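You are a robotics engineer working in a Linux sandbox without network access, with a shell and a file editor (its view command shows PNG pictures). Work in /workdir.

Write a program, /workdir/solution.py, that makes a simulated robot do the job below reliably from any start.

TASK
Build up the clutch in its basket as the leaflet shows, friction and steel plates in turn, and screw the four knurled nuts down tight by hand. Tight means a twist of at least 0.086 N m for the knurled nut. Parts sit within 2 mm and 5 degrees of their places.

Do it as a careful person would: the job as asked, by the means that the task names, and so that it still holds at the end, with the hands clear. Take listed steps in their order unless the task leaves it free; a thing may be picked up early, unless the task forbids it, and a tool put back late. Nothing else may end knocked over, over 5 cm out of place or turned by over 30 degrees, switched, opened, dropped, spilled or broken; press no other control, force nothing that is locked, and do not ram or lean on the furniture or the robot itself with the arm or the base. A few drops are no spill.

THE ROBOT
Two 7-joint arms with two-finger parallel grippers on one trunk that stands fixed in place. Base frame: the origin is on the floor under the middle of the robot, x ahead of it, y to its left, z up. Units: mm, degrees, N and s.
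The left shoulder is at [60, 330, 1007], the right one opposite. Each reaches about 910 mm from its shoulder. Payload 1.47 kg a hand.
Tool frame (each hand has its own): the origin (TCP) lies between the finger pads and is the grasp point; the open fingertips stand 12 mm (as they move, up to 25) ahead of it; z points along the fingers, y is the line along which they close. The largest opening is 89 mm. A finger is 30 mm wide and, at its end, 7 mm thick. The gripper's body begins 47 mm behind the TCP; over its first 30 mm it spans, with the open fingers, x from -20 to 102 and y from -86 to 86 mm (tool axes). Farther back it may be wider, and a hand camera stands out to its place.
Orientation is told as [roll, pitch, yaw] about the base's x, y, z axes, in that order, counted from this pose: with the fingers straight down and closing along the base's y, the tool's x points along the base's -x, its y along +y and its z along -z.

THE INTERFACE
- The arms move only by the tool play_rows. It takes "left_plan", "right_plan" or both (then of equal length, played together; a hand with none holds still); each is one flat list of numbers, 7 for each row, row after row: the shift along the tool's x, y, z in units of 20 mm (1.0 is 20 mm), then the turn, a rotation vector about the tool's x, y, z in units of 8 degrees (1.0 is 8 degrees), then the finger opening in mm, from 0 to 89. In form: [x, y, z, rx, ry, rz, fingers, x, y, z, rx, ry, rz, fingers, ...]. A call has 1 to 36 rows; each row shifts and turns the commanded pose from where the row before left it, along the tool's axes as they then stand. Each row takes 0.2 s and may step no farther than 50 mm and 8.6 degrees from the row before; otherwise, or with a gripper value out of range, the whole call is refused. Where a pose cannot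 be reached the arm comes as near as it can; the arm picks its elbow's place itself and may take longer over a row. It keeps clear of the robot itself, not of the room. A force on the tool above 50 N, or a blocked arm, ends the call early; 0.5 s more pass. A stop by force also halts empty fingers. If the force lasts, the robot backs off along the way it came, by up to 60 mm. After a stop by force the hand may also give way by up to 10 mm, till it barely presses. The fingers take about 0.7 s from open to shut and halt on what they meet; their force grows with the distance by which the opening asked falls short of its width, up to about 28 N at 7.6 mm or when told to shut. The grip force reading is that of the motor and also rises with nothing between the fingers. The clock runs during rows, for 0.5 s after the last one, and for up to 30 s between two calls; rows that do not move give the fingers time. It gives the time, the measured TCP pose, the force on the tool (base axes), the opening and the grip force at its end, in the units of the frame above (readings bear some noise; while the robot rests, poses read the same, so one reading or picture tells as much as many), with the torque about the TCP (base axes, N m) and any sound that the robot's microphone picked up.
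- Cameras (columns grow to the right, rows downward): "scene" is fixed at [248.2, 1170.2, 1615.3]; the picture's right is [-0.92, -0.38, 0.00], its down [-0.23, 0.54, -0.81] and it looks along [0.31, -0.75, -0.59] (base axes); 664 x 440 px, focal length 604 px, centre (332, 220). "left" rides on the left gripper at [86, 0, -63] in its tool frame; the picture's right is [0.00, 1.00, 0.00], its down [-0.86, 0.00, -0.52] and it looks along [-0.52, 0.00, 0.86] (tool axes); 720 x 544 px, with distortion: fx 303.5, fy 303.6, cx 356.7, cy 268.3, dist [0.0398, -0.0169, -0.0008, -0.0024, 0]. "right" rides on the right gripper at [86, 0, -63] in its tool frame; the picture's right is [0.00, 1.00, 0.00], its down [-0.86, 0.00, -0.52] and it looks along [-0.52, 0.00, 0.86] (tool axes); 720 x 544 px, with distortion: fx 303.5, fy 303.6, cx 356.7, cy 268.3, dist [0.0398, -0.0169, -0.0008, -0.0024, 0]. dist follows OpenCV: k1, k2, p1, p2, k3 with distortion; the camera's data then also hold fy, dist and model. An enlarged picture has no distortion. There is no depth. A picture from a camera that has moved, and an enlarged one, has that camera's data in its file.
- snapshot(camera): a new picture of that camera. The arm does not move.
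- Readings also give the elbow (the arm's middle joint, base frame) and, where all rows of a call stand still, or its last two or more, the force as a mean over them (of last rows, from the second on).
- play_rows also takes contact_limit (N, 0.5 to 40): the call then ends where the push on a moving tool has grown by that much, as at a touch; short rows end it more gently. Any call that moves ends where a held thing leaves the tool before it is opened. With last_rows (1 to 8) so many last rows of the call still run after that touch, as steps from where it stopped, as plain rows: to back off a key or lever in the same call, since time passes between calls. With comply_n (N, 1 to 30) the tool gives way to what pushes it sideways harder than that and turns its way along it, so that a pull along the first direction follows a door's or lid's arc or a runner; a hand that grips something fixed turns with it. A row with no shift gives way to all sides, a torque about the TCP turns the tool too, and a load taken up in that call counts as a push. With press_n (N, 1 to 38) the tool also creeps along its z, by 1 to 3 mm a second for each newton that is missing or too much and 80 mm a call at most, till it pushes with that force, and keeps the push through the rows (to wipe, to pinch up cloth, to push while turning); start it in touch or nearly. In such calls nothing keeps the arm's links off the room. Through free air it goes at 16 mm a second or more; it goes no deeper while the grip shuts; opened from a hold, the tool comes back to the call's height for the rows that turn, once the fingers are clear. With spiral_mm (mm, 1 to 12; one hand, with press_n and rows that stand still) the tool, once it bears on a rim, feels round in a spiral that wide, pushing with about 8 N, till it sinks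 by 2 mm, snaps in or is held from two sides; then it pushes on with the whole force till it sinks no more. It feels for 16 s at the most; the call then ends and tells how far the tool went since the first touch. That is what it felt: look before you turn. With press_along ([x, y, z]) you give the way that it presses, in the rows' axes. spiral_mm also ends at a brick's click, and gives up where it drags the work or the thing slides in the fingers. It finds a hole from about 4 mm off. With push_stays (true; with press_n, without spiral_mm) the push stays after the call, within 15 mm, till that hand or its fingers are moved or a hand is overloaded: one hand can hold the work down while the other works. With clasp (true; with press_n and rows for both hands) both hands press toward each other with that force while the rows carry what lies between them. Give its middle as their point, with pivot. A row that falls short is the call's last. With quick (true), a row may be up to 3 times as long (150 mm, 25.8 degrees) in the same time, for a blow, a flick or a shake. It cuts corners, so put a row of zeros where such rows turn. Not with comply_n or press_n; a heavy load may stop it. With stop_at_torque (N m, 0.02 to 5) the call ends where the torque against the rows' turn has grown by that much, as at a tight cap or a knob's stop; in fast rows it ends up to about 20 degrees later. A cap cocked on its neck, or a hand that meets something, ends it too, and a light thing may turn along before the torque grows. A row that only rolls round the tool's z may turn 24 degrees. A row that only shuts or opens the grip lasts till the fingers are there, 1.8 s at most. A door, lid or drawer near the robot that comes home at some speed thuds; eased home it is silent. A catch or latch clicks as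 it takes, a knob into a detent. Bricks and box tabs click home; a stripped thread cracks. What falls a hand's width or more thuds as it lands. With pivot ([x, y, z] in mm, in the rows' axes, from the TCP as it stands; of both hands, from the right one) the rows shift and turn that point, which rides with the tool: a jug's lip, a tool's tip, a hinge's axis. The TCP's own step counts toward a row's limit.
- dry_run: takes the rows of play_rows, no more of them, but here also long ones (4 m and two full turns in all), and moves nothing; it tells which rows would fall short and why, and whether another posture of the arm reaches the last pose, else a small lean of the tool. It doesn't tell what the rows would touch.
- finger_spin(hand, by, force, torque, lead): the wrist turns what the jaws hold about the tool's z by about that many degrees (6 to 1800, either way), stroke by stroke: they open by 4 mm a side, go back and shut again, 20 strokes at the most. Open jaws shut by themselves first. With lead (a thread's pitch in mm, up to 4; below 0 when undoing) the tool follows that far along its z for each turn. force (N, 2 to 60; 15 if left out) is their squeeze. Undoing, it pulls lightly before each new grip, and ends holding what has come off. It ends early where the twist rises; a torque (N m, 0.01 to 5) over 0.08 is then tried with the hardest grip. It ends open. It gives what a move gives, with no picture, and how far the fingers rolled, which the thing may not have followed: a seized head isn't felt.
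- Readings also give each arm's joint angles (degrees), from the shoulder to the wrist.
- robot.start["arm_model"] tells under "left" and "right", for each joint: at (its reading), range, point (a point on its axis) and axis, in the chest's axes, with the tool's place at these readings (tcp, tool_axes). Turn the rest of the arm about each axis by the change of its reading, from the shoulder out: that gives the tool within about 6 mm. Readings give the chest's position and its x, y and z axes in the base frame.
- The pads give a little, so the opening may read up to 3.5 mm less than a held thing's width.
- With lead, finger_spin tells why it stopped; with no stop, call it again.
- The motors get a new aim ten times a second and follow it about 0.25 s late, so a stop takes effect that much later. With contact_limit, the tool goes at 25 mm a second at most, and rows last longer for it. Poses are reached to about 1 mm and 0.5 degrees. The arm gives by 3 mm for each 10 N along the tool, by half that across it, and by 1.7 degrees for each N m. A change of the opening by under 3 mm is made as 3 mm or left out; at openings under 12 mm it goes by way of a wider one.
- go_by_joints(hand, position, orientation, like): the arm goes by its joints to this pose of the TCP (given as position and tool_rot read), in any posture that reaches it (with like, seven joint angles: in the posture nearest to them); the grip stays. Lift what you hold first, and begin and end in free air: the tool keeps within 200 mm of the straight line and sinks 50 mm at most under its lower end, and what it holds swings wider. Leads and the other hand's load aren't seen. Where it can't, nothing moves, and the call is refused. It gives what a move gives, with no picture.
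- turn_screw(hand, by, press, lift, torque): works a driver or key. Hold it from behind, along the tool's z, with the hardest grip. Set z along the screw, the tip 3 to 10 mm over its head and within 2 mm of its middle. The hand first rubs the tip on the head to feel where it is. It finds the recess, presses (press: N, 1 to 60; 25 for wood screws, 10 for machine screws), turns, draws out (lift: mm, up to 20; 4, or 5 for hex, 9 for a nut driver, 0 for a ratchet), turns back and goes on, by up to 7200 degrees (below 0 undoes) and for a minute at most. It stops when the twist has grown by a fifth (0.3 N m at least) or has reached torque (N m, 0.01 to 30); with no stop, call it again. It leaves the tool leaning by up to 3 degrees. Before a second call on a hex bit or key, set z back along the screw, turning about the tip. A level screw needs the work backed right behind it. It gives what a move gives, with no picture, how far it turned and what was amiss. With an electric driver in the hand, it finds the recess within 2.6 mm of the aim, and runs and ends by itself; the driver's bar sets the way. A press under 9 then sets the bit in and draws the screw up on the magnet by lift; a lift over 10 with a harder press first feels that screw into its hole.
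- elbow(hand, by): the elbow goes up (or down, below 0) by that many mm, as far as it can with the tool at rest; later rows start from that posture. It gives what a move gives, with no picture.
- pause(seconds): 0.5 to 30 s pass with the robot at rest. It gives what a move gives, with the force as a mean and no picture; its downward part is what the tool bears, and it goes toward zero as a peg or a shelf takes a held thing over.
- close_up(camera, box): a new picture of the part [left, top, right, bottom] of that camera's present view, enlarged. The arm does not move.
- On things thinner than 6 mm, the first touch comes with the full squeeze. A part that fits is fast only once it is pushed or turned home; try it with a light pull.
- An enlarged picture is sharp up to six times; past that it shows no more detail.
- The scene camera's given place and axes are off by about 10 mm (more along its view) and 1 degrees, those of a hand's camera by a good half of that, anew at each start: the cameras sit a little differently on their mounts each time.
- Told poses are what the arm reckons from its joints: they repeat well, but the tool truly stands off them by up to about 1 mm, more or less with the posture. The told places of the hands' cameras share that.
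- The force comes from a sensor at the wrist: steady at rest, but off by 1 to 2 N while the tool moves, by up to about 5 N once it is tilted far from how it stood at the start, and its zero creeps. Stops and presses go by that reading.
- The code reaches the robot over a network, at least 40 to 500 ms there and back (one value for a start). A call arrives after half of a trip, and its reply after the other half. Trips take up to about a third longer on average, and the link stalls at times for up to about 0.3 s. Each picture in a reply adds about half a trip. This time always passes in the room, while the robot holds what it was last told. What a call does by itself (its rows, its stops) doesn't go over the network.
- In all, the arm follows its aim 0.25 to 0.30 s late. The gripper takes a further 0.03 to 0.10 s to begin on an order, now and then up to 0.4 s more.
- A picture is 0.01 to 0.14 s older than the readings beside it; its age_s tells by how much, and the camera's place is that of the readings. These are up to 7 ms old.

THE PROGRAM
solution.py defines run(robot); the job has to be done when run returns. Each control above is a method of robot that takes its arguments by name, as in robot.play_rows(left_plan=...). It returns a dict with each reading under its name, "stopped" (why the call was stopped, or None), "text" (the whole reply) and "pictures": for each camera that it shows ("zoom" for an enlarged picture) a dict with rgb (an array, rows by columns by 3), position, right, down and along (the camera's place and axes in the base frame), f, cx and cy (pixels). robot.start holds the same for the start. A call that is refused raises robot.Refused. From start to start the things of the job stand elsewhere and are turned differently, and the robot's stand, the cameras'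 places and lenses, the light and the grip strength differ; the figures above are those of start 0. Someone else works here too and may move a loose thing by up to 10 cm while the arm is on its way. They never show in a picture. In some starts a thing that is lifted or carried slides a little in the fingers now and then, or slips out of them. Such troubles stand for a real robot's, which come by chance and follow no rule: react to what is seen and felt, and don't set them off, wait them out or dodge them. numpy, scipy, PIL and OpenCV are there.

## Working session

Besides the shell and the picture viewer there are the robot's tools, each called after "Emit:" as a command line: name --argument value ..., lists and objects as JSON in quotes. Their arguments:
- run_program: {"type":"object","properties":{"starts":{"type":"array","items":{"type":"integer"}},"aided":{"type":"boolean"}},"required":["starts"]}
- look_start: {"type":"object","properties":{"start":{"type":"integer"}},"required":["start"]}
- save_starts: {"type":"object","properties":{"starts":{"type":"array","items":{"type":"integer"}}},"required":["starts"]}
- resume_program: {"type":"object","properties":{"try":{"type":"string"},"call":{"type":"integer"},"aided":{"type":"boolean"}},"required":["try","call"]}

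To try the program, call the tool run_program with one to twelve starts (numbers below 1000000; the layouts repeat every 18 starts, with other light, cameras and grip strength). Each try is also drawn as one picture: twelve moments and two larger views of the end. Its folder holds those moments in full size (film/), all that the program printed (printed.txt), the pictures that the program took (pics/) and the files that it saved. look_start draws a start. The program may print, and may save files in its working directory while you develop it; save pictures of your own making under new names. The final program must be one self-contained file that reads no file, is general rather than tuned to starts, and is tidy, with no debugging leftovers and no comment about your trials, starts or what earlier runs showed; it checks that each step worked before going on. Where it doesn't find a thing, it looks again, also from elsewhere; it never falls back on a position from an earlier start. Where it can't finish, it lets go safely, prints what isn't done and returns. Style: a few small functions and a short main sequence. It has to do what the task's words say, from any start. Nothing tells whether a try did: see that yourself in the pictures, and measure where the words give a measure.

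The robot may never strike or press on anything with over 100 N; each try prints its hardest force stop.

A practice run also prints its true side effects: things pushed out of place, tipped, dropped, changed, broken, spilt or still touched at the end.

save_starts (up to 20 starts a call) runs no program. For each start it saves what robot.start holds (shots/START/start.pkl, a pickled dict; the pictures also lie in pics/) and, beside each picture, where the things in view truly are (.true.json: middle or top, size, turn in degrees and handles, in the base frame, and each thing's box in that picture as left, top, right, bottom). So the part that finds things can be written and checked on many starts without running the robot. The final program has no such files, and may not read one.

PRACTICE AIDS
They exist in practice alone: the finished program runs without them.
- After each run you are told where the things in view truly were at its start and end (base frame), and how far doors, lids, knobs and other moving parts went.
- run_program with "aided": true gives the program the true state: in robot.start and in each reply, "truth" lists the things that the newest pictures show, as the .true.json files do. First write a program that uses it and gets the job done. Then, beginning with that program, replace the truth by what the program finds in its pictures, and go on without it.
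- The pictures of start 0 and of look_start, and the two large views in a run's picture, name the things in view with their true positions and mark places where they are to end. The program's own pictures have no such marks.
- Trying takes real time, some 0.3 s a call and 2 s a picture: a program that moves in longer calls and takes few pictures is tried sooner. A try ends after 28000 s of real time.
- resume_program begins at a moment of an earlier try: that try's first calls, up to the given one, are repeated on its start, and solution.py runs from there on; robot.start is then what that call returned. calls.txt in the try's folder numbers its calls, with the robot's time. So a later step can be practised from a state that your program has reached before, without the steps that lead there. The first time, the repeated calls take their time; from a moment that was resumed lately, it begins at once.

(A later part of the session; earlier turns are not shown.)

```bash
cd /workdir; ls runs | head -34 | tr '\n' ' '; for d in runs/018_start0 runs/019* runs/020* runs/021_start0 runs/022*; do echo "### $d"; cat $d/printed.txt $d/log.txt 2>/dev/null | tail -16 | cut -c1-260; done
```

```text
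002_start1 003_start0 004_start0 005_start0 006_start0 007_start0 008_start0 009_start0 010_start0 011_start0 012_start0 013_start0 014_start0 015_start0 016_start0 017_start0 018_start0 019_start0 020_start0 021_start0 022_start0 022_start1 022_start10 022_start11 022_start2 022_start3 022_start4 022_start5 022_start6 022_start7 022_start8 022_start9 023_start1 023_start2 ### runs/018_start0
strokes: 4
spun [765.5 177.2 862.3] err [0. 0. 0.] [ 0. -0. -0.] F [-0.5, -0.9, 0.1] [0.16, -0.06, 0.04] w 24.9 0.1 J [ 18  58 -12  47  11  71  -4] 667.8
['stopped', 'text', 'clock', 'left_position', 'left_tool_rot', 'left_force', 'left_mean force', 'left_moment', 'left_gripper_width', 'left_grip_force', 'left_joint angles', 'left_elbow', 'chest position', 'chest axes', 'fingers rolled', 'strokes', 'truth', 'pi
  see n0 [767.84 176.7  828.88  -0.11   0.26   0.  ] moved [ 0.04  0.1  -1.42 -0.11  0.26  0.  ] 0.8
chest axes: [[1.0, 0.0, 0.0], [0.0, 1.0, 0.0], [0.0, 0.0, 1.0]]
fingers rolled: 360.0
strokes: 4
spun [766.3 177.8 861.5] err [0. 0. 0.] [ 0. -0.  0.] F [-0.9, -1.0, 0.1] [0.16, -0.1, 0.03] w 24.9 0.2 J [15 58 -6 47  6 71 -3] 695.6
['stopped', 'text', 'clock', 'left_position', 'left_tool_rot', 'left_force', 'left_mean force', 'left_moment', 'left_gripper_width', 'left_grip_force', 'left_joint angles', 'left_elbow', 'chest position', 'chest axes', 'fingers rolled', 'strokes', 'truth', 'pi
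  see n1 [767.87 176.89 827.78  -0.39   0.24   0.  ] moved [ 0.07  0.29 -1.72 -0.39  0.24  0.  ] 0.77
chest axes: [[1.0, 0.0, 0.0], [0.0, 1.0, 0.0], [0.0, 0.0, 1.0]]
fingers rolled: 360.0
strokes: 4
spun [765.6 177.2 860.6] err [0. 0. 0.] [ 0. -0. -0.] F [-0.9, -0.7, 0.0] [0.12, -0.12, 0.03] w 24.9 0.0 J [14 58 -3 48  3 70 -2] 723.0
['stopped', 'text', 'clock', 'left_position', 'left_tool_rot', 'left_force', 'left_mean force', 'left_moment', 'left_gripper_width', 'left_grip_force', 'left_joint angles', 'left_elbow', 'chest position', 'chest axes', 'fingers rolled', 'strokes', 'truth', 'pi
  see n2 [767.79 176.56 826.7    0.16   0.14  -0.  ] moved [-0.01 -0.04 -1.9   0.16  0.14 -0.  ] 0.8
### runs/019_start0
[0.003, 0, 0, 0, 0, 0] [ 3.18  0.08 -0.31 -0.   -0.    0.  ]
[0, 0, 0, 0, 0, 0.0005] [-0.  0.  0. -0. -0.  0.]
[0, 0, 0, 0, 0, 0.0018] [-0.  0.  0.  0. -0.  1.]
0]]
fingers rolled: 163.0
strokes: 4
stopped: the twist at the wrist rose to the torque asked for
spun [765.1 177.6 860.8] err [0. 0. 0.] [-0.  0.  0.] F [-0.6, -0.8, -0.3] [0.13, -0.08, 0.03] w 24.9 0.1 J [ 13  58  -1  48   0  70 -11] 810.1
  see n0 [767.87 176.96 826.6   -0.41   0.14  -0.  ] moved [ 0.07  0.36 -0.2  -0.41  0.14 -0.  ] 0.72
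### runs/020_start0
[([768.0, 177.0, 834.0], -151.0)]
  exact 1 [ 0.   -0.41  0.1   0.27  0.1   0.09]
open [-1.2 -0.8  0.1] [ 0.14 -0.17  0.02]
grip [-1.9 -0.5  0.2] [ 0.12 -0.1   0.03] 15.9
3 8 22.3 [-0.9  0.5 -0.3] [ 0.12 -0.15  0.08] 15.9 , 1.0]]
3 16 14.4 [-0.7  1.  -0.5] [ 0.13 -0.13  0.12] 15.7 , 1.0]]
3 24 6.3 [-1.5  0.2 -0.4] [ 0.18 -0.09  0.11] 15.9 
3 32 -2.0 [-0.8  0.4 -0.2] [ 0.16 -0.1   0.12] 15.9 
3 40 -9.9 [ 1.   0.1 -1. ] [ 0.15 -0.09  0.17] 15.7 
3 48 -17.7 [-0.6  0.5 -0.5] [ 0.15 -0.1   0.13] 15.9 
3 56 -26.0 [-0.6  0.2 -0.4] [ 0.12 -0.1   0.12] 15.9 
3 64 -34.0 [-1.4 -0.3 -0.5] [ 0.19 -0.14  0.13] 15.7 
3 72 -41.7 [-1.9 -1.   1. ] [ 0.18 -0.14  0.13] 15.9 
3 80 -49.9 [-0.9 -0.4  2.3] [ 0.17 -0.1   0.13] 15.9 
rel [-0.8 -0.8 -0.1] [ 0.15 -0.12  0.07]
[([768.0, 177.0, 834.0], -158.0)]
### runs/021_start0
STOP stopped in row 3 (left hand): the torque grew by the amount 
tq 0.1 turned 9 stop True mz -0.051 nut [-64.0] 109 773.5
STOP stopped in row 3 (left hand): the torque grew by the amount 
tq 0.11 turned 10 stop True mz -0.039 nut [-70.0] 124 779.6
STOP stopped in row 7 (left hand): the torque grew by the amount 
tq 0.12 turned 29 stop True mz -0.05 nut [-87.0] 146 787.5
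tq 0.14 turned 60 stop False mz 0.131 nut [-140.0] 175 797.4
STOP stopped in row 4 (left hand): the torque grew by the amount 
tq 0.16 turned 13 stop True mz -0.03 nut [-141.0] 191 805.1
0]]
fingers rolled: 27.0
strokes: 2
stopped: the twist at the wrist rose to the torque asked for [-144.0] 232 821.6
0]]
fingers rolled: 180.0
strokes: 3 [-168.0] 281 841.7
### runs/022_start0
s0 [632.8 420.5 986.8] err [-0.15  0.47 -0.23] [-0.19 -0.   -0.05] F [-0.7, -0.2, 0.3] [0.03, -0.09, 0.0] w 88.7 0.0 J [ 42  17 -58 105  23  52 -25] 44.0
cl0 [601.8 370.7 949.5] err [-0.19 -0.33 -0.45] [-0.19 -0.   -0.05] F [-0.1, -0.2, 0.2] [0.03, -0.01, 0.01] w 88.7 0.1 J [ 55  11 -62 118  16  43 -16] 46.5
cl1 [601.9 411.6 869.7] err [-0.07  0.57 -0.32] [-0.19 -0.   -0.05] F [-0.4, -0.3, 0.4] [0.05, -0.04, 0.02] w 88.7 0.1 J [ 40  21 -51 121  33  34 -33] 48.9
cl2 [601.7 371.4 820.2] err [-0.34  0.38  0.23] [-0.14  0.14  0.05] F [-0.3, 0.0, 0.1] [0.01, -0.04, 0.01] w 88.7 0.1 J [ 25  25 -34 118  42  40 -83] 51.9
cl3 [601.9 341.1 880.3] err [-0.05  0.12  0.33] [-0.14 -0.01 -0.2 ] F [-0.2, -0.1, 0.1] [0.02, -0.04, 0.01] w 88.7 0.0 J [ 36  24 -42 107  19  56 -60] 54.1
cl4 [602.3 370.8 820.1] err [ 0.29 -0.24  0.13] [ 0.  -0.2 -0.1] F [-0.1, 0.1, 0.0] [-0.01, -0.03, 0.01] w 88.7 0.1 J [ 37  34 -47 109  31  51 -25] 57.1
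cl5 [602.  400.9 880.3] err [ 0.01 -0.14  0.33] [-0.28  0.15 -0.2 ] F [-0.3, -0.2, -0.2] [0.02, -0.05, 0.0] w 88.7 0.1 J [ 42  34 -59 104  33  61  15] 60.1
cl6 [601.9 370.7 819.9] err [-0.06 -0.33 -0.11] [ 0.07 -0.07  0.1 ] F [-0.4, -0.1, 0.0] [0.02, -0.06, 0.0] w 88.7 0.1 J [ 58  38 -61 122  38  30  20] 62.5
cl7 [602.2 340.6 820.8] err [ 0.22 -0.38  0.78] [ 0.19  0.   -0.04] F [-0.8, -0.3, 0.1] [0.04, -0.11, 0.01] w 88.7 0.1 J [ 42  24 -42 126  40  22 -30] 65.5
s1 [632.7 129.9 987. ] err [-0.29 -0.08  0.  ] [-0.1  -0.2  -0.03] F [-0.5, -0.1, 0.1] [0.02, -0.07, 0.01] w 88.7 0.0 J [ 67  24 -54  98  18  54   9] 68.7
board0 [653.   83.1 910.2] err [-0.02  0.12  0.25] [-0.    0.   -0.11] F [-0.8, -0.1, 0.1] [0.03, -0.11, 0.01] w 88.7 0.1 J [ 62  36 -47  94  26  48   8] 71.4
board1 [653.1  83.4 860.4] err [0.16 0.41 0.37] [0.12 0.08 0.02] F [-0.4, 0.0, 0.0] [-0.01, -0.05, 0.01] w 88.7 0.0 J [ 56  37 -39  98  30  41  -8] 73.6
hub0 [610.8 217.  910. ] err [-0.24 -0.02 -0.02] [-0.1   0.    0.07] F [-0.8, -0.2, 0.0] [0.04, -0.11, 0.01] w 88.7 0.0 J [ 64  20 -55 116  20  39  -1] 76.2
hub1 [611.  217.4 879.8] err [-0.01  0.38 -0.19] [-0.06 -0.08  0.1 ] F [-0.4, -0.4, 0.3] [0.07, -0.05, 0.02] w 88.7 0.0 J [ 46  19 -38 116  30  39 -50] 79.0
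bk0 [784.7 160.1 930.2] err [-0.32  0.1   0.16] [-0.09  0.02 -0.03] F [-0.5, -0.2, 0.2] [0.03, -0.06, 0.02] w 88.7 0.1 J [ 31  54 -38  54  34  65 -13] 81.8
bk1 [785.2 160.2 880.1] err [0.23 0.18 0.08] [ 0.14 -0.13  0.25] F [-0.4, -0.2, 0.1] [0.03, -0.05, 0.02] w 88.7 0.0 J [ 24  57 -27  53  34  64 -47] 84.5
### runs/022_start1
s0 [633.2 420.2 987.3] err [0.24 0.16 0.33] [ 0.19 -0.2   0.05] F [0.2, -0.1, -0.1] [0.0, 0.03, 0.01] w 88.8 0.0 J [ 29  13 -42 106  15  50 -19] 46.4
cl0 [617.8 362.3 950.9] err [-0.21  0.26  0.86] [-0.  -0.1  0.1] F [0.4, -0.1, -0.3] [0.0, 0.03, 0.02] w 88.8 0.0 J [ 34  10 -40 115  11  43 -11] 49.1
cl1 [618.4 402.3 870.3] err [0.37 0.26 0.28] [-0.  -0.1  0.1] F [0.4, -0.1, -0.2] [0.01, 0.05, 0.01] w 88.8 0.1 J [ 29  20 -38 118  25  33 -26] 51.5
cl2 [617.7 362.1 820.1] err [-0.26  0.1   0.16] [ 0.14  0.   -0.08] F [0.4, -0.2, 0.0] [0.03, 0.06, 0.01] w 88.8 0.1 J [ 13  24 -21 115  34  37 -76] 54.6
cl3 [617.9 332.  880. ] err [-0.1   0.02  0.04] [-0.14 -0.    0.1 ] F [0.1, 0.0, -0.3] [-0.01, 0.02, 0.0] w 88.8 0.0 J [ 26  25 -30 103  15  56 -55] 56.8
cl4 [617.9 362.  820.2] err [-0.15 -0.04  0.25] [ 0.1  0.2 -0.3] F [0.2, 0.0, -0.1] [0.0, 0.03, 0.0] w 88.8 0.1 J [ 27  32 -35 105  23  50 -19] 59.9
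cl5 [618.2 392.1 880.4] err [0.25 0.1  0.45] [ 0.07  0.21 -0.1 ] F [0.0, -0.1, 0.0] [0.01, -0.01, 0.0] w 88.8 0.0 J [ 33  31 -47 101  25  60  22] 62.9
cl6 [618.1 361.8 820.2] err [ 0.12 -0.25  0.18] [ 0.  -0.   0.1] F [0.1, -0.1, -0.1] [0.01, 0.01, 0.01] w 88.8 0.1 J [ 48  33 -50 119  22  28  32] 65.3
cl7 [618.4 332.  820.3] err [0.4  0.02 0.28] [-0.19 -0.1  -0.07] F [0.4, -0.2, -0.3] [0.02, 0.04, 0.02] w 88.8 0.1 J [ 26  22 -26 124  25  20 -19] 68.4
s1 [632.7 130.2 987. ] err [-0.33  0.23 -0.  ] [ 0.19 -0.2   0.05] F [0.6, 0.0, -0.1] [-0.01, 0.07, 0.0] w 88.8 0.1 J [ 51  18 -34  99   6  52  16] 71.6
board0 [637.9  79.9 910.5] err [-0.14 -0.07  0.53] [ 0.19 -0.2   0.05] F [0.5, 0.0, -0.2] [0.0, 0.07, 0.01] w 88.8 0.0 J [ 51  27 -30  99  10  44  19] 74.5
board1 [638.5  80.1 859.9] err [ 0.52  0.12 -0.05] [-0.16  0.14  0.05] F [0.3, -0.2, 0.0] [0.02, 0.04, 0.01] w 88.8 0.0 J [ 46  30 -25 102  16  36   1] 76.7
hub0 [609.8 224.  910. ] err [-0.16  0.03 -0.03] [-0. -0. -0.] F [0.1, 0.0, -0.1] [-0.01, 0.02, 0.01] w 88.8 0.2 J [ 44  14 -34 118   8  37   6] 79.4
hub1 [610.1 224.  879.9] err [ 0.16  0.   -0.1 ] [0.06 0.07 0.2 ] F [0.5, -0.1, 0.0] [-0.01, 0.07, -0.01] w 88.8 0.0 J [ 30  16 -22 117  22  37 -45] 82.3
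bk0 [784.6 159.8 930.2] err [-0.4  -0.23  0.2 ] [ 0.08 -0.12  0.13] F [0.4, -0.2, -0.1] [0.01, 0.04, 0.01] w 88.8 0.1 J [ 26  52 -26  55  23  63  -9] 85.2
bk1 [785.  160.  880.6] err [-0.03  0.    0.59] [ 0.13 -0.14  0.05] F [0.4, -0.1, 0.0] [0.0, 0.05, 0.01] w 88.8 0.1 J [ 18  55 -15  54  24  61 -43] 87.8
### runs/022_start10
s0 [632.5 420.5 987. ] err [-0.52  0.52  0.03] [ 0.1   0.   -0.07] F [-0.2, -0.3, 0.2] [0.06, -0.03, 0.01] w 88.8 0.1 J [ 15  11 -27 106  10  50 -16] 44.1
cl0 [621.9 365.7 949.9] err [-0.12  0.72 -0.06] [ 0.1   0.   -0.07] F [0.0, -0.1, -0.1] [0.0, 0.0, 0.0] w 88.8 0.0 J [ 19   9 -24 114   7  42  -9] 46.7
cl1 [621.  405.8 870.6] err [-1.01  0.82  0.56] [ 0.1   0.   -0.07] F [-0.2, -0.2, -0.3] [0.02, -0.04, 0.0] w 88.8 0.0 J [ 16  18 -25 118  18  32 -21] 49.1
cl2 [622.1 365.6 820.1] err [0.11 0.57 0.14] [0.14 0.   0.02] F [-0.3, 0.0, 0.3] [0.01, -0.05, 0.02] w 88.8 0.0 J [  2  24  -9 114  27  35 -72] 52.1
cl3 [621.6 335.7 879.7] err [-0.44  0.7  -0.28] [-0.07 -0.07  0.2 ] F [0.4, -0.1, 0.2] [0.01, 0.05, 0.0] w 88.8 0.1 J [ 13  23 -16 102   7  56 -50] 54.3
cl4 [621.3 365.7 820. ] err [-0.67  0.72  0.02] [ 0.   0.1 -0.1] F [0.0, -0.5, 0.3] [0.08, -0.01, 0.0] w 88.8 0.1 J [ 16  30 -22 105  14  48 -13] 57.2
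cl5 [621.8 395.4 880.1] err [-0.18  0.44  0.12] [-0.07 -0.21 -0.1 ] F [-0.2, -0.4, -0.1] [0.05, -0.02, 0.0] w 88.8 0.0 J [ 22  27 -33 101  17  57  27] 60.2
cl6 [621.5 365.6 820.3] err [-0.52  0.59  0.26] [0.06 0.34 0.19] F [-0.6, -0.3, 0.0] [0.04, -0.07, -0.01] w 88.8 0.1 J [ 36  28 -38 119   7  27  42] 62.6
cl7 [621.9 335.4 820. ] err [-0.12  0.37 -0.04] [0.09 0.1  0.03] F [-0.2, -0.3, -0.3] [0.04, -0.05, 0.01] w 88.8 0.1 J [ 13  21 -13 124  13  18 -10] 65.6
s1 [632.3 130.2 987. ] err [-0.69  0.18  0.04] [-0.1  -0.    0.07] F [-0.4, -0.4, 0.0] [0.06, -0.06, 0.01] w 88.8 0.0 J [ 33  16 -14  99  -2  52  21] 68.8
board0 [624.9  77.8 909.8] err [-0.15  0.77 -0.18] [-0.1  -0.    0.07] F [0.0, -0.1, -0.2] [0.03, -0.01, 0.01] w 88.8 0.0 J [ 39  23 -15 102  -1  42  26] 71.6
board1 [625.   77.5 860. ] err [0.01 0.47 0.04] [ 0.1  -0.02  0.23] F [-0.2, 0.0, 0.2] [0.0, -0.03, 0.0] w 88.8 0.0 J [ 34  26 -10 106   2  34  11] 73.7
hub0 [633.7 212.5 910. ] err [-0.33  0.51 -0.04] [ 0.09 -0.2   0.02] F [-0.3, 0.0, 0.3] [-0.01, -0.02, -0.01] w 88.8 0.0 J [ 28  16 -16 112   2  38  11] 76.3
hub1 [633.6 212.7 880.4] err [-0.4   0.7   0.39] [ 0.08 -0.06  0.13] F [-0.2, -0.3, 0.1] [0.03, -0.04, 0.01] w 88.8 0.1 J [ 14  19  -5 112  14  37 -38] 79.1
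bk0 [784.3 160.8 929.8] err [-0.66  0.78 -0.2 ] [-0.09  0.03  0.17] F [0.0, -0.1, -0.2] [0.02, 0.0, 0.0] w 88.8 0.1 J [ 19  49 -11  56  10  61  -4] 81.9
bk1 [785.  160.2 880. ] err [ 0.    0.2  -0.01] [-0.21  0.06  0.15] F [0.1, -0.4, 0.2] [0.06, 0.01, 0.0] w 88.8 0.1 J [ 11  54   0  54  10  60 -38] 84.5
### runs/022_start11
s0 [632.7 420.7 987.2] err [-0.27  0.66  0.23] [ 0.1  -0.2  -0.07] F [-0.3, -0.1, 0.0] [0.0, -0.04, 0.01] w 88.9 0.1 J [ 16  11 -27 106  10  49 -16] 43.3
cl0 [610.2 372.4 949.7] err [-0.79  0.36 -0.32] [ 0.1  -0.2  -0.07] F [-0.1, 0.4, 0.4] [-0.06, 0.0, -0.01] w 88.9 0.1 J [ 20   7 -25 117   7  42  -9] 46.0
cl1 [611.3 412.  869.6] err [ 0.3  -0.04 -0.4 ] [ 0.1   0.1  -0.07] F [-0.2, 0.6, 0.1] [-0.08, -0.03, -0.01] w 88.9 0.0 J [ 17  16 -26 120  18  31 -22] 48.4
cl2 [610.9 371.8 820.1] err [-0.09 -0.15  0.06] [ 0.01  0.14 -0.03] F [0.2, 0.1, 0.3] [-0.02, 0.03, -0.01] w 88.9 0.0 J [  3  22 -11 117  28  35 -74] 51.4
cl3 [611.4 342.2 880. ] err [ 0.43  0.21 -0.05] [ 0.07  0.21 -0.1 ] F [0.1, 0.0, 0.1] [0.0, 0.01, 0.01] w 88.9 0.0 J [ 14  21 -17 105   7  55 -51] 53.6
cl4 [610.9 372.  819.8] err [-0.11  0.05 -0.25] [-0.1  0.2 -0.1] F [0.0, 0.2, -0.4] [-0.04, 0.01, 0.01] w 88.9 0.0 J [ 18  28 -24 107  15  48 -15] 56.6
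cl5 [611.3 401.9 879.5] err [ 0.34 -0.12 -0.54] [-0.14 -0.14 -0.  ] F [-0.1, 0.0, -0.1] [-0.02, -0.02, 0.0] w 88.9 0.0 J [ 22  25 -34 104  17  56  26] 59.8
cl6 [610.6 372.3 820. ] err [-0.41  0.36  0.01] [-0.07  0.07 -0.1 ] F [-0.4, 0.5, 0.0] [-0.06, -0.04, 0.0] w 88.9 0.0 J [ 37  26 -39 122   7  25  42] 62.3
cl7 [611.  341.9 819.8] err [ 0.02 -0.08 -0.19] [-0.   0.1 -0.1] F [-0.3, 0.4, 0.0] [-0.06, -0.02, -0.01] w 88.9 0.1 J [ 13  19 -14 126  14  18 -12] 65.4
s1 [632.7 130.  987. ] err [-0.3   0.02  0.02] [ 0.09  0.1  -0.08] F [-0.2, 0.3, -0.2] [-0.05, -0.03, -0.01] w 88.9 0.1 J [ 33  16 -14  98  -2  52  21] 68.7
board0 [633.7  74.7 909.5] err [-0.25 -0.28 -0.51] [ 0.09  0.1  -0.08] F [-0.3, 0.4, 0.2] [-0.06, -0.02, -0.02] w 88.9 0.0 J [ 38  25 -15  99  -1  44  26] 71.6
board1 [633.   75.1 859.8] err [-0.99  0.11 -0.21] [-0.19  0.04  0.05] F [-0.2, 0.4, 0.1] [-0.06, 0.0, -0.01] w 88.9 0.1 J [ 33  28 -10 104   2  35  10] 73.8
hub0 [616.1 225.1 909.7] err [-0.92  0.11 -0.29] [-0.   0.2 -0.2] F [-0.3, 0.5, 0.1] [-0.08, -0.02, -0.02] w 88.9 0.1 J [ 27  13 -16 116   1  37  11] 76.4
hub1 [616.7 224.4 880.1] err [-0.29 -0.6   0.14] [ 0.2   0.09 -0.17] F [-0.2, 0.4, 0.1] [-0.05, -0.04, -0.01] w 88.9 0.1 J [ 15  16  -6 116  15  36 -40] 79.3
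bk0 [785.2 160.4 929.6] err [ 0.22  0.43 -0.39] [-0.09  0.03 -0.03] F [-0.2, 0.5, -0.3] [-0.08, -0.03, -0.02] w 88.9 0.0 J [ 20  50 -13  55  12  61  -5] 82.2
bk1 [785.1 160.3 879.5] err [ 0.08  0.35 -0.5 ] [-0.22 -0.21 -0.1 ] F [-0.3, 0.4, 0.0] [-0.08, -0.04, 0.01] w 88.9 0.1 J [ 12  54  -3  55  12  59 -39] 84.8
### runs/022_start2
s0 [632.8 420.6 986.7] err [-0.23  0.55 -0.32] [ 0.09 -0.1   0.13] F [-0.3, 0.3, 0.2] [-0.05, -0.05, -0.01] w 88.9 0.2 J [ 16  11 -27 106  10  50 -16] 45.5
cl0 [618.  362.7 949.6] err [-0.    0.65 -0.36] [ 0.09 -0.    0.03] F [-0.4, -0.2, 0.0] [0.02, -0.06, 0.01] w 88.9 0.0 J [ 20   9 -25 115   7  42  -8] 48.3
cl1 [617.5 402.3 869.9] err [-0.48  0.35 -0.14] [-0. -0.  0.] F [-0.1, -0.1, 0.2] [-0.01, -0.03, 0.01] w 88.9 0.2 J [ 17  17 -26 119  17  32 -20] 50.8
cl2 [617.7 362.  820.5] err [-0.33  0.05  0.51] [ 0.   -0.14  0.03] F [-0.5, 0.0, 0.1] [-0.02, -0.07, 0.02] w 88.9 0.0 J [  3  23 -10 116  27  35 -72] 53.8
cl3 [617.8 332.3 879.8] err [-0.2   0.31 -0.19] [-0.07  0.07 -0.1 ] F [-0.1, 0.0, 0.1] [-0.02, -0.03, 0.0] w 88.9 0.0 J [ 14  22 -16 103   7  55 -50] 56.1
cl4 [618.2 362.2 819.9] err [ 0.16  0.25 -0.09] [ 0.1 -0.2  0.2] F [-0.4, -0.1, 0.4] [0.01, -0.07, 0.01] w 88.9 0.1 J [ 18  29 -24 106  16  48 -13] 59.2
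< truncated lines 137-163 >
... 54  -2  54  11  60 -38] 71.5
### runs/022_start4
s0 [633.  419.8 986.7] err [ 0.   -0.17 -0.29] [-0.   0.1 -0.1] F [-0.1, 0.3, 0.1] [-0.04, -0.01, -0.01] w 88.8 0.1 J [ 16  11 -27 106  10  50 -16] 48.1
cl0 [666.9 365.7 949.5] err [-0.12 -0.28 -0.53] [-0.   0.1 -0.2] F [0.1, 0.1, 0.1] [-0.03, 0.02, -0.02] w 88.8 0.1 J [ 20  19 -27 103  13  46 -12] 51.1
cl1 [667.3 405.8 870.2] err [ 0.28 -0.18  0.19] [-0.   0.1 -0.2] F [0.1, 0.3, 0.0] [-0.04, 0.01, -0.01] w 88.8 0.0 J [ 14  26 -24 106  20  36 -21] 53.8
cl2 [666.9 365.9 819.9] err [-0.08 -0.14 -0.13] [-0.07  0.06  0.08] F [0.2, 0.2, 0.1] [-0.02, 0.02, -0.01] w 88.8 0.1 J [  0  31  -7 103  24  39 -69] 57.1
cl3 [666.9 336.  880.1] err [-0.13 -0.    0.06] [ 0.14 -0.15 -0.  ] F [0.3, 0.3, -0.1] [-0.04, 0.05, 0.0] w 88.8 0.1 J [ 10  32 -14  89   8  60 -50] 59.6
cl4 [667.4 365.3 820. ] err [ 0.45 -0.68 -0.04] [-0.1  0.  -0.1] F [0.1, 0.1, 0.2] [0.0, 0.01, -0.01] w 88.8 0.1 J [ 14  38 -22  92  16  54 -14] 62.9
cl5 [667.3 396.2 879.6] err [ 0.27  0.18 -0.44] [-0.28  0.   -0.  ] F [0.0, 0.1, 0.3] [-0.01, 0.0, 0.0] w 88.8 0.0 J [ 18  36 -31  87  20  63  27] 66.2
cl6 [666.9 366.  820. ] err [-0.11 -0.01  0.02] [-0.07 -0.06 -0.03] F [0.2, 0.1, 0.0] [-0.01, 0.03, 0.0] w 88.8 0.0 J [ 34  36 -38 108  15  31  37] 69.0
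cl7 [667.2 335.5 819.7] err [ 0.2  -0.53 -0.29] [ 0.  -0.2  0.2] F [-0.1, 0.1, 0.3] [-0.01, -0.01, -0.01] w 88.8 0.0 J [ 15  28 -16 113  17  23 -12] 72.3
s1 [632.7 130.1 986.7] err [-0.34  0.06 -0.31] [-0.09 -0.2   0.17] F [0.2, 0.2, 0.3] [-0.02, 0.05, -0.01] w 88.8 0.0 J [ 37  16 -19  99   0  52  20] 75.9
board0 [598.9  77.  910. ] err [-0.13 -0.04  0.02] [-0.09  0.1  -0.03] F [0.1, 0.3, 0.2] [-0.04, 0.01, -0.01] w 88.8 0.1 J [ 42  19 -16 108  -2  41  28] 79.1
board1 [599.2  77.2 860.3] err [0.22 0.17 0.34] [-0.   0.   0.2] F [0.1, 0.3, 0.2] [-0.04, 0.03, -0.02] w 88.8 0.1 J [ 39  22 -14 112   3  32  12] 81.6
hub0 [618.8 212.2 910.1] err [-0.24  0.17  0.13] [ 0.  -0.2 -0.1] F [0.0, 0.0, 0.4] [0.0, 0.01, 0.0] w 88.8 0.1 J [ 32  14 -20 115   2  37  11] 84.5
hub1 [619.7 211.8 880.2] err [ 0.71 -0.25  0.17] [-0.27 -0.18 -0.12] F [0.2, 0.4, 0.3] [-0.05, 0.04, -0.02] w 88.8 0.0 J [ 18  17  -9 115  17  36 -40] 87.6
bk0 [785.1 159.8 930. ] err [ 0.07 -0.14  0.04] [-0.16  0.14 -0.05] F [0.0, 0.3, -0.1] [-0.04, -0.01, -0.02] w 88.8 0.0 J [ 21  50 -16  54  14  62  -5] 90.7
bk1 [785.  160.3 880.1] err [0.04 0.31 0.06] [-0.07 -0.07  0.  ] F [0.0, 0.3, 0.3] [-0.03, 0.01, 0.0] w 88.8 0.1 J [ 14  54  -5  55  14  60 -40] 93.6
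### runs/022_start5
s0 [632.7 420.2 986.8] err [-0.28  0.19 -0.14] [-0.19  0.2  -0.15] F [-0.1, 0.1, 0.0] [0.0, -0.03, 0.0] w 88.7 0.1 J [ 15  11 -26 106  10  50 -16] 38.1
cl0 [617.9 362.5 950.1] err [-0.13  0.49  0.08] [-0.19  0.2  -0.15] F [-0.1, 0.2, 0.1] [-0.01, -0.03, 0.0] w 88.7 0.0 J [ 19   9 -24 115   7  43  -8] 40.0
cl1 [617.4 402.7 869.7] err [-0.65  0.69 -0.29] [ 0.1   0.   -0.07] F [-0.1, 0.1, 0.2] [0.01, -0.03, 0.0] w 88.7 0.1 J [ 16  17 -25 119  17  32 -20] 41.9
cl2 [617.7 362.1 820.2] err [-0.26  0.12  0.18] [-0.   -0.28 -0.05] F [0.0, 0.2, 0.2] [-0.01, -0.01, 0.0] w 88.7 0.0 J [  2  23  -9 116  27  34 -72] 44.4
cl3 [618.  332.6 879.9] err [-0.01  0.65 -0.13] [-0.07 -0.07  0.2 ] F [0.0, 0.0, -0.2] [0.01, 0.0, -0.01] w 88.7 0.1 J [ 13  22 -15 103   7  55 -50] 46.1
cl4 [617.4 362.4 819.7] err [-0.57  0.39 -0.33] [0.  0.2 0.1] F [0.0, -0.1, -0.2] [0.02, 0.0, 0.01] w 88.7 0.0 J [ 18  29 -23 106  15  48 -13] 48.6
cl5 [618.2 392.2 880.2] err [0.23 0.21 0.17] [-0.  -0.   0.1] F [-0.1, 0.0, -0.1] [0.0, -0.02, -0.01] w 88.7 0.1 J [ 22  26 -33 102  16  57  28] 51.2
cl6 [618.5 362.4 819.9] err [ 0.49  0.35 -0.09] [-0.14  0.14  0.1 ] F [-0.2, 0.0, -0.1] [0.02, -0.04, 0.0] w 88.7 0.0 J [ 36  27 -38 120   6  27  43] 53.1
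cl7 [617.9 332.4 820.4] err [-0.13  0.42  0.41] [ 0.19 -0.1  -0.14] F [0.0, 0.2, 0.1] [-0.02, -0.01, -0.01] w 88.7 0.1 J [ 14  20 -13 125  13  18 -10] 55.6
s1 [632.7 130.3 986.8] err [-0.34  0.32 -0.18] [ 0.1  -0.3   0.13] F [-0.1, 0.2, 0.1] [-0.02, -0.01, -0.01] w 88.7 0.1 J [ 33  16 -14  99  -2  52  22] 58.3
board0 [616.9  70.  909.6] err [-0.12  0.02 -0.41] [ 0.1  -0.    0.03] F [-0.1, 0.2, 0.1] [-0.01, -0.02, -0.01] w 88.7 0.1 J [ 40  22 -15 103  -2  42  28] 60.4
board1 [616.6  70.6 860.3] err [-0.36  0.62  0.31] [0.21 0.05 0.26] F [-0.1, 0.2, 0.1] [-0.01, -0.03, 0.0] w 88.7 0.0 J [ 35  25 -10 107   1  34  13] 62.1
hub0 [614.6 223.4 909.9] err [-0.35  0.42 -0.1 ] [-0.1   0.2  -0.03] F [0.0, 0.0, 0.0] [0.02, -0.02, 0.0] w 88.7 0.2 J [ 27  13 -16 116   1  37  11] 64.4
hub1 [615.  223.  880.2] err [-0.01  0.03  0.2 ] [0.14 0.02 0.03] F [0.0, 0.2, 0.1] [-0.01, -0.01, 0.0] w 88.7 0.1 J [ 15  16  -6 116  15  36 -40] 66.7
bk0 [785.1 160.8 929.8] err [ 0.17  0.82 -0.22] [-0.02 -0.1   0.  ] F [-0.1, 0.2, 0.0] [-0.01, -0.04, -0.01] w 88.7 0.0 J [ 19  50 -12  55  10  61  -4] 69.0
bk1 [785.2 161.  880.4] err [0.23 1.03 0.37] [ 0.  -0.   0.1] F [-0.1, 0.2, 0.1] [-0.01, -0.03, -0.01] w 88.7 0.1 J [ 12  54  -1  54  11  60 -38] 71.2
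### runs/022_start6
s0 [632.6 420.1 987.3] err [-0.41  0.11  0.3 ] [0.1  0.3  0.03] F [0.2, -0.1, 0.0] [0.01, 0.02, 0.01] w 88.8 0.0 J [ 16  11 -27 106  10  50 -16] 38.1
cl0 [617.7 361.8 950.1] err [-0.28 -0.19  0.15] [0.09 0.3  0.03] F [0.1, 0.1, 0.0] [-0.01, 0.02, 0.0] w 88.8 0.1 J [ 20   9 -25 115   7  43  -8] 40.0
cl1 [617.6 402.6 870.6] err [-0.38  0.6   0.57] [ 0.09  0.3  -0.07] F [0.1, 0.0, 0.0] [0.0, 0.03, 0.01] w 88.8 0.0 J [ 17  17 -26 119  17  32 -20] 42.0
cl2 [617.5 362.6 820.6] err [-0.53  0.61  0.62] [0.14 0.14 0.3 ] F [0.1, 0.0, 0.0] [0.0, 0.01, 0.01] w 88.8 0.1 J [  3  23 -10 116  27  35 -72] 44.6
cl3 [617.9 332.2 880.1] err [-0.12  0.18  0.12] [ 0.07 -0.21 -0.  ] F [0.2, 0.1, 0.1] [-0.01, 0.03, 0.01] w 88.8 0.1 J [ 14  22 -16 104   7  55 -50] 46.4
cl4 [617.5 362.5 819.5] err [-0.54  0.51 -0.48] [-0.1  0.1 -0. ] F [0.0, 0.2, 0.0] [-0.04, 0.0, 0.01] w 88.8 0.1 J [ 18  29 -24 106  16  48 -14] 48.9
cl5 [617.9 392.2 880.1] err [-0.12  0.19  0.12] [ 0.07 -0.21  0.2 ] F [0.3, 0.2, 0.0] [-0.04, 0.04, 0.0] w 88.8 0.1 J [ 23  26 -34 102  17  57  28] 51.5
cl6 [617.2 362.1 820. ] err [-0.8   0.11 -0.02] [-0.   0.   0.2] F [0.2, 0.0, 0.1] [0.0, 0.04, 0.01] w 88.8 0.0 J [ 37  27 -39 120   7  26  43] 53.5
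cl7 [617.9 332.3 820.2] err [-0.09  0.28  0.17] [-0.09 -0.1  -0.13] F [0.2, -0.1, 0.0] [0.0, 0.04, 0.01] w 88.8 0.0 J [ 14  20 -14 125  14  18 -10] 56.0
s1 [633.  130.3 986.7] err [-0.01  0.28 -0.32] [0.  0.2 0.1] F [0.0, 0.0, 0.0] [0.0, 0.01, 0.01] w 88.8 0.0 J [ 34  16 -14  98  -2  52  21] 58.8
board0 [615.1  88.4 910. ] err [ 0.07  0.38 -0.05] [0.  0.2 0.1] F [0.1, 0.1, 0.0] [-0.01, 0.02, 0.01] w 88.8 0.1 J [ 39  21 -16 105  -1  42  26] 60.9
board1 [614.3  88.5 859.5] err [-0.67  0.48 -0.53] [0.16 0.27 0.03] F [0.2, 0.1, 0.0] [-0.01, 0.04, 0.0] w 88.8 0.1 J [ 34  24 -11 109   2  33  10] 62.7
hub0 [614.6 223.5 910.2] err [-0.43  0.46  0.18] [ 0.  -0.1 -0.1] F [0.2, 0.1, -0.1] [-0.01, 0.02, 0.0] w 88.8 0.1 J [ 28  13 -17 117   1  36  11] 64.8
hub1 [614.8 223.4 879.8] err [-0.2   0.35 -0.19] [-0.19 -0.1   0.18] F [0.0, 0.1, 0.0] [-0.01, 0.01, 0.01] w 88.8 0.1 J [ 16  16  -7 117  16  36 -40] 67.2
bk0 [784.6 160.4 929.9] err [-0.42  0.37 -0.06] [ 0.07 -0.11  0.13] F [0.2, 0.2, 0.0] [-0.03, 0.04, -0.01] w 88.8 0.0 J [ 20  50 -14  55  12  61  -5] 69.6
bk1 [785.  160.4 880.1] err [-0.05  0.39  0.13] [ 0.14  0.   -0.07] F [0.3, 0.1, 0.0] [-0.02, 0.04, 0.0] w 88.8 0.0 J [ 13  54  -4  54  13  60 -39] 71.8
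### runs/022_start7
s0 [633.1 419.6 986.8] err [ 0.08 -0.38 -0.17] [-0.   0.1  0. ] F [0.0, -0.2, 0.2] [0.03, 0.01, 0.01] w 88.7 0.0 J [ 16  11 -27 106  10  50 -16] 36.9
cl0 [618.1 362.  950. ] err [ 0.13  0.02 -0.02] [-0.   0.1  0. ] F [-0.4, -0.5, 0.2] [0.09, -0.05, 0.02] w 88.7 0.1 J [ 20   9 -25 115   7  42  -8] 38.7
cl1 [617.5 402.2 870. ] err [-0.49  0.22  0.01] [-0.   0.1  0. ] F [-0.4, -0.5, 0.2] [0.06, -0.05, 0.02] w 88.7 0.0 J [ 17  17 -26 119  17  32 -20] 40.6
cl2 [618.1 362.  819.7] err [ 0.09  0.02 -0.34] [ 0.21  0.07 -0.08] F [0.1, -0.3, 0.1] [0.05, 0.02, 0.02] w 88.7 0.0 J [  3  23 -10 116  27  35 -72] 43.1
cl3 [617.9 332.  880.6] err [-0.1  -0.02  0.56] [-0.21  0.07 -0.  ] F [-0.2, -0.4, 0.2] [0.06, -0.03, -0.01] w 88.7 0.1 J [ 14  22 -16 103   8  56 -50] 44.8
cl4 [617.9 362.  820.5] err [-0.12  0.01  0.46] [-0.1  0.2 -0. ] F [0.0, 0.1, 0.1] [-0.01, 0.0, -0.01] w 88.7 0.1 J [ 18  29 -24 106  16  49 -14] 47.2
cl5 [617.5 392.1 880.1] err [-0.51  0.09  0.06] [-0.14 -0.14  0.2 ] F [-0.2, -0.3, -0.2] [0.05, -0.04, -0.02] w 88.7 0.0 J [ 23  26 -34 102  17  57  28] 49.7
cl6 [617.5 362.4 819.8] err [-0.48  0.4  -0.18] [ 0. -0. -0.] F [-0.1, -0.1, -0.1] [0.03, -0.01, 0.0] w 88.7 0.1 J [ 37  27 -39 120   7  26  43] 51.6
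cl7 [617.3 332.  820.7] err [-0.69  0.05  0.71] [ 0.28 -0.2  -0.01] F [0.2, -0.2, -0.3] [0.03, 0.03, 0.02] w 88.7 0.0 J [ 15  20 -14 125  13  18 -10] 54.1
s1 [632.7 129.9 987.4] err [-0.32 -0.14  0.43] [-0.   0.2  0.3] F [-0.1, -0.6, 0.0] [0.07, -0.01, 0.02] w 88.7 0.0 J [ 34  16 -15  98  -1  52  21] 56.8
board0 [588.6  78.4 909.6] err [-0.45  0.36 -0.37] [-0.   0.2  0.3] F [-0.4, -0.6, 0.0] [0.08, -0.06, 0.01] w 88.7 0.1 J [ 42  17 -16 110  -3  40  30] 58.8
board1 [588.8  78.4 859.6] err [-0.2   0.35 -0.35] [0.21 0.05 0.05] F [0.1, -0.1, 0.2] [0.02, 0.02, 0.0] w 88.7 0.0 J [ 37  21 -12 114   1  31  13] 60.5
hub0 [615.  223.  910.6] err [ 0.02 -0.03  0.61] [-0.  -0.1 -0.1] F [0.2, -0.4, 0.0] [0.06, 0.02, 0.02] w 88.7 0.2 J [ 29  13 -18 117   1  37  11] 62.5
hub1 [614.6 223.  880.1] err [-0.44 -0.01  0.11] [-0.08  0.05  0.08] F [-0.2, -0.7, -0.3] [0.09, -0.04, 0.02] w 88.7 0.1 J [ 16  16  -8 116  16  36 -40] 64.8
bk0 [784.3 160.3 930. ] err [-0.66  0.26 -0.  ] [-0.11 -0.07  0.07] F [-0.3, -0.5, 0.0] [0.07, -0.05, 0.03] w 88.7 0.1 J [ 20  50 -13  56  11  61  -4] 67.1
bk1 [784.3 159.9 879.4] err [-0.7  -0.12 -0.61] [-0.21  0.06  0.15] F [-0.1, -0.8, 0.2] [0.13, -0.02, 0.02] w 88.7 0.1 J [ 12  54  -2  55  12  59 -39] 69.2
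### runs/022_start8
s0 [633.1 420.1 986.8] err [ 0.14  0.12 -0.16] [ 0.1  -0.1   0.03] F [-0.1, 0.5, -0.2] [-0.07, -0.02, -0.02] w 89.0 0.0 J [ 34  14 -48 106  17  51 -21] 38.1
cl0 [617.4 362.2 949.5] err [-0.6   0.22 -0.54] [ 0.09 -0.1   0.03] F [0.0, 0.5, -0.2] [-0.08, -0.01, -0.02] w 89.0 0.0 J [ 40  11 -46 115  13  43 -13] 40.0
cl1 [616.9 402.1 869.3] err [-1.12  0.11 -0.72] [0.09 0.   0.03] F [0.0, 0.5, -0.1] [-0.07, -0.01, -0.03] w 89.0 0.0 J [ 31  20 -40 119  26  33 -26] 42.0
cl2 [617.1 362.  819.5] err [-0.88 -0.05 -0.54] [0.14 0.14 0.2 ] F [0.6, 0.1, 0.0] [-0.01, 0.08, -0.01] w 89.0 0.0 J [ 17  25 -24 115  36  38 -78] 44.5
cl3 [617.4 332.1 879.9] err [-0.64  0.1  -0.05] [-0.07  0.07  0.3 ] F [0.2, 0.2, 0.1] [-0.03, 0.01, 0.0] w 89.0 0.0 J [ 27  25 -31 103  15  56 -55] 46.3
cl4 [617.8 362.  819.4] err [-0.17  0.02 -0.55] [ 0.1 -0.1 -0.1] F [0.1, 0.2, 0.2] [-0.03, 0.0, 0.01] w 89.0 0.1 J [ 30  33 -38 105  26  50 -20] 48.8
cl5 [617.3 392.1 880. ] err [-0.68  0.14  0.04] [ 0.21  0.07 -0.  ] F [-0.1, 0.2, 0.1] [-0.03, -0.01, 0.0] w 89.0 0.1 J [ 36  32 -50 101  28  60  21] 51.4
cl6 [617.3 362.3 819.4] err [-0.72  0.28 -0.62] [-0.21  0.08  0.06] F [-0.5, 0.7, -0.2] [-0.09, -0.08, -0.04] w 89.0 0.0 J [ 50  34 -52 119  26  29  29] 53.3
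cl7 [617.6 331.8 820.3] err [-0.43 -0.24  0.28] [0.  0.  0.1] F [0.2, 0.8, -0.2] [-0.11, 0.02, -0.03] w 89.0 0.1 J [ 30  23 -29 124  28  20 -21] 55.9
s1 [632.5 129.6 987.2] err [-0.45 -0.35  0.21] [ 0.1  -0.1   0.12] F [-0.1, 0.7, -0.2] [-0.09, -0.02, -0.03] w 89.0 0.1 J [ 54  19 -38  98   8  52  15] 58.6
board0 [619.6  75.3 909.8] err [-0.44  0.25 -0.22] [ 0.1  -0.1   0.12] F [0.1, 0.5, 0.0] [-0.07, 0.01, -0.01] w 89.0 0.1 J [ 56  26 -34 103  11  43  19] 60.9
board1 [619.1  75.4 859.7] err [-0.89  0.35 -0.31] [-0.   0.   0.2] F [0.3, 0.5, 0.0] [-0.08, 0.01, -0.01] w 89.0 0.0 J [ 52  28 -29 106  17  35   2] 62.7
hub0 [607.  217.8 909.8] err [-0.04 -0.2  -0.18] [ 0.  0. -0.] F [0.0, 0.5, -0.1] [-0.07, -0.02, -0.01] w 89.0 0.1 J [ 49  14 -38 118   9  37   6] 64.9
hub1 [606.5 217.9 880.1] err [-0.49 -0.12  0.05] [-0.04 -0.22  0.33] F [0.5, 0.4, -0.2] [-0.06, 0.06, -0.02] w 89.0 0.0 J [ 34  16 -26 118  23  36 -45] 67.2
bk0 [784.7 159.9 929.6] err [-0.29 -0.1  -0.43] [-0.07  0.12 -0.03] F [0.1, 0.6, -0.2] [-0.08, 0.0, -0.01] w 89.0 0.2 J [ 27  52 -28  54  25  63 -10] 69.6
bk1 [784.2 159.6 880. ] err [-0.82 -0.38 -0.03] [ 0.07 -0.07  0.23] F [0.6, 0.3, 0.1] [-0.05, 0.07, -0.02] w 89.0 0.1 J [ 20  55 -18  54  26  61 -44] 71.8
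### runs/022_start9
s0 [633.1 419.8 986.6] err [ 0.07 -0.16 -0.39] [0.1  0.1  0.03] F [0.5, -0.2, -0.2] [0.03, 0.06, 0.01] w 88.8 0.1 J [ 16  11 -27 106  10  50 -16] 43.0
cl0 [610.6 368.1 949.8] err [-0.35  0.14 -0.21] [0.1  0.1  0.03] F [0.6, 0.3, 0.0] [-0.05, 0.08, -0.02] w 88.8 0.1 J [ 20   7 -25 116   6  42  -9] 45.3
cl1 [611.  408.2 869.6] err [ 0.03  0.24 -0.39] [0.1  0.2  0.03] F [0.5, 0.2, -0.3] [-0.03, 0.06, -0.01] w 88.8 0.0 J [ 17  16 -26 120  17  31 -21] 47.6
cl2 [610.9 368.3 819.9] err [-0.09  0.33 -0.13] [0.28 0.   0.25] F [0.8, -0.1, -0.4] [0.0, 0.12, -0.02] w 88.8 0.1 J [  3  22 -10 117  27  34 -73] 50.5
cl3 [610.5 337.9 879.9] err [-0.47 -0.1  -0.14] [-0.07 -0.21  0.1 ] F [-0.1, 0.3, -0.2] [-0.05, -0.02, 0.0] w 88.8 0.0 J [ 14  21 -16 106   7  54 -50] 52.5
cl4 [610.6 368.1 819.7] err [-0.41  0.14 -0.34] [-0.1  0.2 -0. ] F [0.0, 0.3, 0.2] [-0.05, -0.01, 0.01] w 88.8 0.1 J [ 18  28 -24 107  15  48 -14] 55.4
cl5 [610.3 398.2 880.4] err [-0.72  0.24  0.36] [ 0.   -0.14  0.2 ] F [-0.3, 0.4, -0.5] [-0.07, -0.06, 0.0] w 88.8 0.0 J [ 22  25 -34 104  16  56  27] 58.2
cl6 [610.7 368.6 819.8] err [-0.3   0.65 -0.18] [-0.    0.14  0.13] F [0.1, 0.0, 0.0] [0.0, 0.01, 0.0] w 88.8 0.0 J [ 37  26 -39 122   6  26  43] 60.5
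cl7 [610.3 338.1 820.6] err [-0.68  0.11  0.62] [-0.  -0.1  0.1] F [1.0, -0.1, -0.2] [0.01, 0.13, -0.01] w 88.8 0.1 J [ 13  19 -13 126  13  17 -11] 63.4
s1 [632.7 130.3 987.1] err [-0.3   0.31  0.12] [ 0.09 -0.    0.32] F [0.6, -0.1, -0.3] [0.02, 0.07, 0.0] w 88.8 0.1 J [ 33  16 -14  98  -2  52  22] 66.5
board0 [614.5  88.1 909.6] err [-0.51  0.11 -0.4 ] [ 0.09 -0.    0.22] F [0.6, 0.1, -0.1] [-0.02, 0.07, 0.0] w 88.8 0.0 J [ 39  20 -15 105  -2  41  27] 69.1
board1 [614.8  88.4 859.7] err [-0.15  0.41 -0.28] [-0.21 -0.06 -0.05] F [0.5, -0.1, -0.2] [0.02, 0.07, 0.0] w 88.8 0.1 J [ 34  24 -10 109   2  32  10] 71.2
hub0 [614.2 222.8 909.9] err [-0.82 -0.22 -0.06] [ 0.09 -0.   -0.18] F [0.6, -0.1, -0.3] [0.01, 0.07, 0.0] w 88.8 0.0 J [ 28  12 -16 117   1  37  11] 73.7
hub1 [614.5 223.2 880.1] err [-0.47  0.17  0.08] [-0.12 -0.16 -0.1 ] F [0.6, -0.2, -0.5] [0.02, 0.06, -0.01] w 88.8 0.1 J [ 15  16  -6 116  16  36 -40] 76.4
bk0 [785.1 159.9 929.9] err [ 0.09 -0.11 -0.07] [-0.18  0.05  0.15] F [1.0, -0.1, -0.6] [0.0, 0.13, 0.0] w 88.8 0.0 J [ 20  50 -14  55  12  61  -5] 79.0
bk1 [784.7 160.5 879.9] err [-0.34  0.51 -0.08] [-0.14 -0.   -0.03] F [0.5, -0.1, -0.4] [0.0, 0.05, -0.01] w 88.8 0.0 J [ 13  54  -3  55  13  60 -39] 81.5
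```

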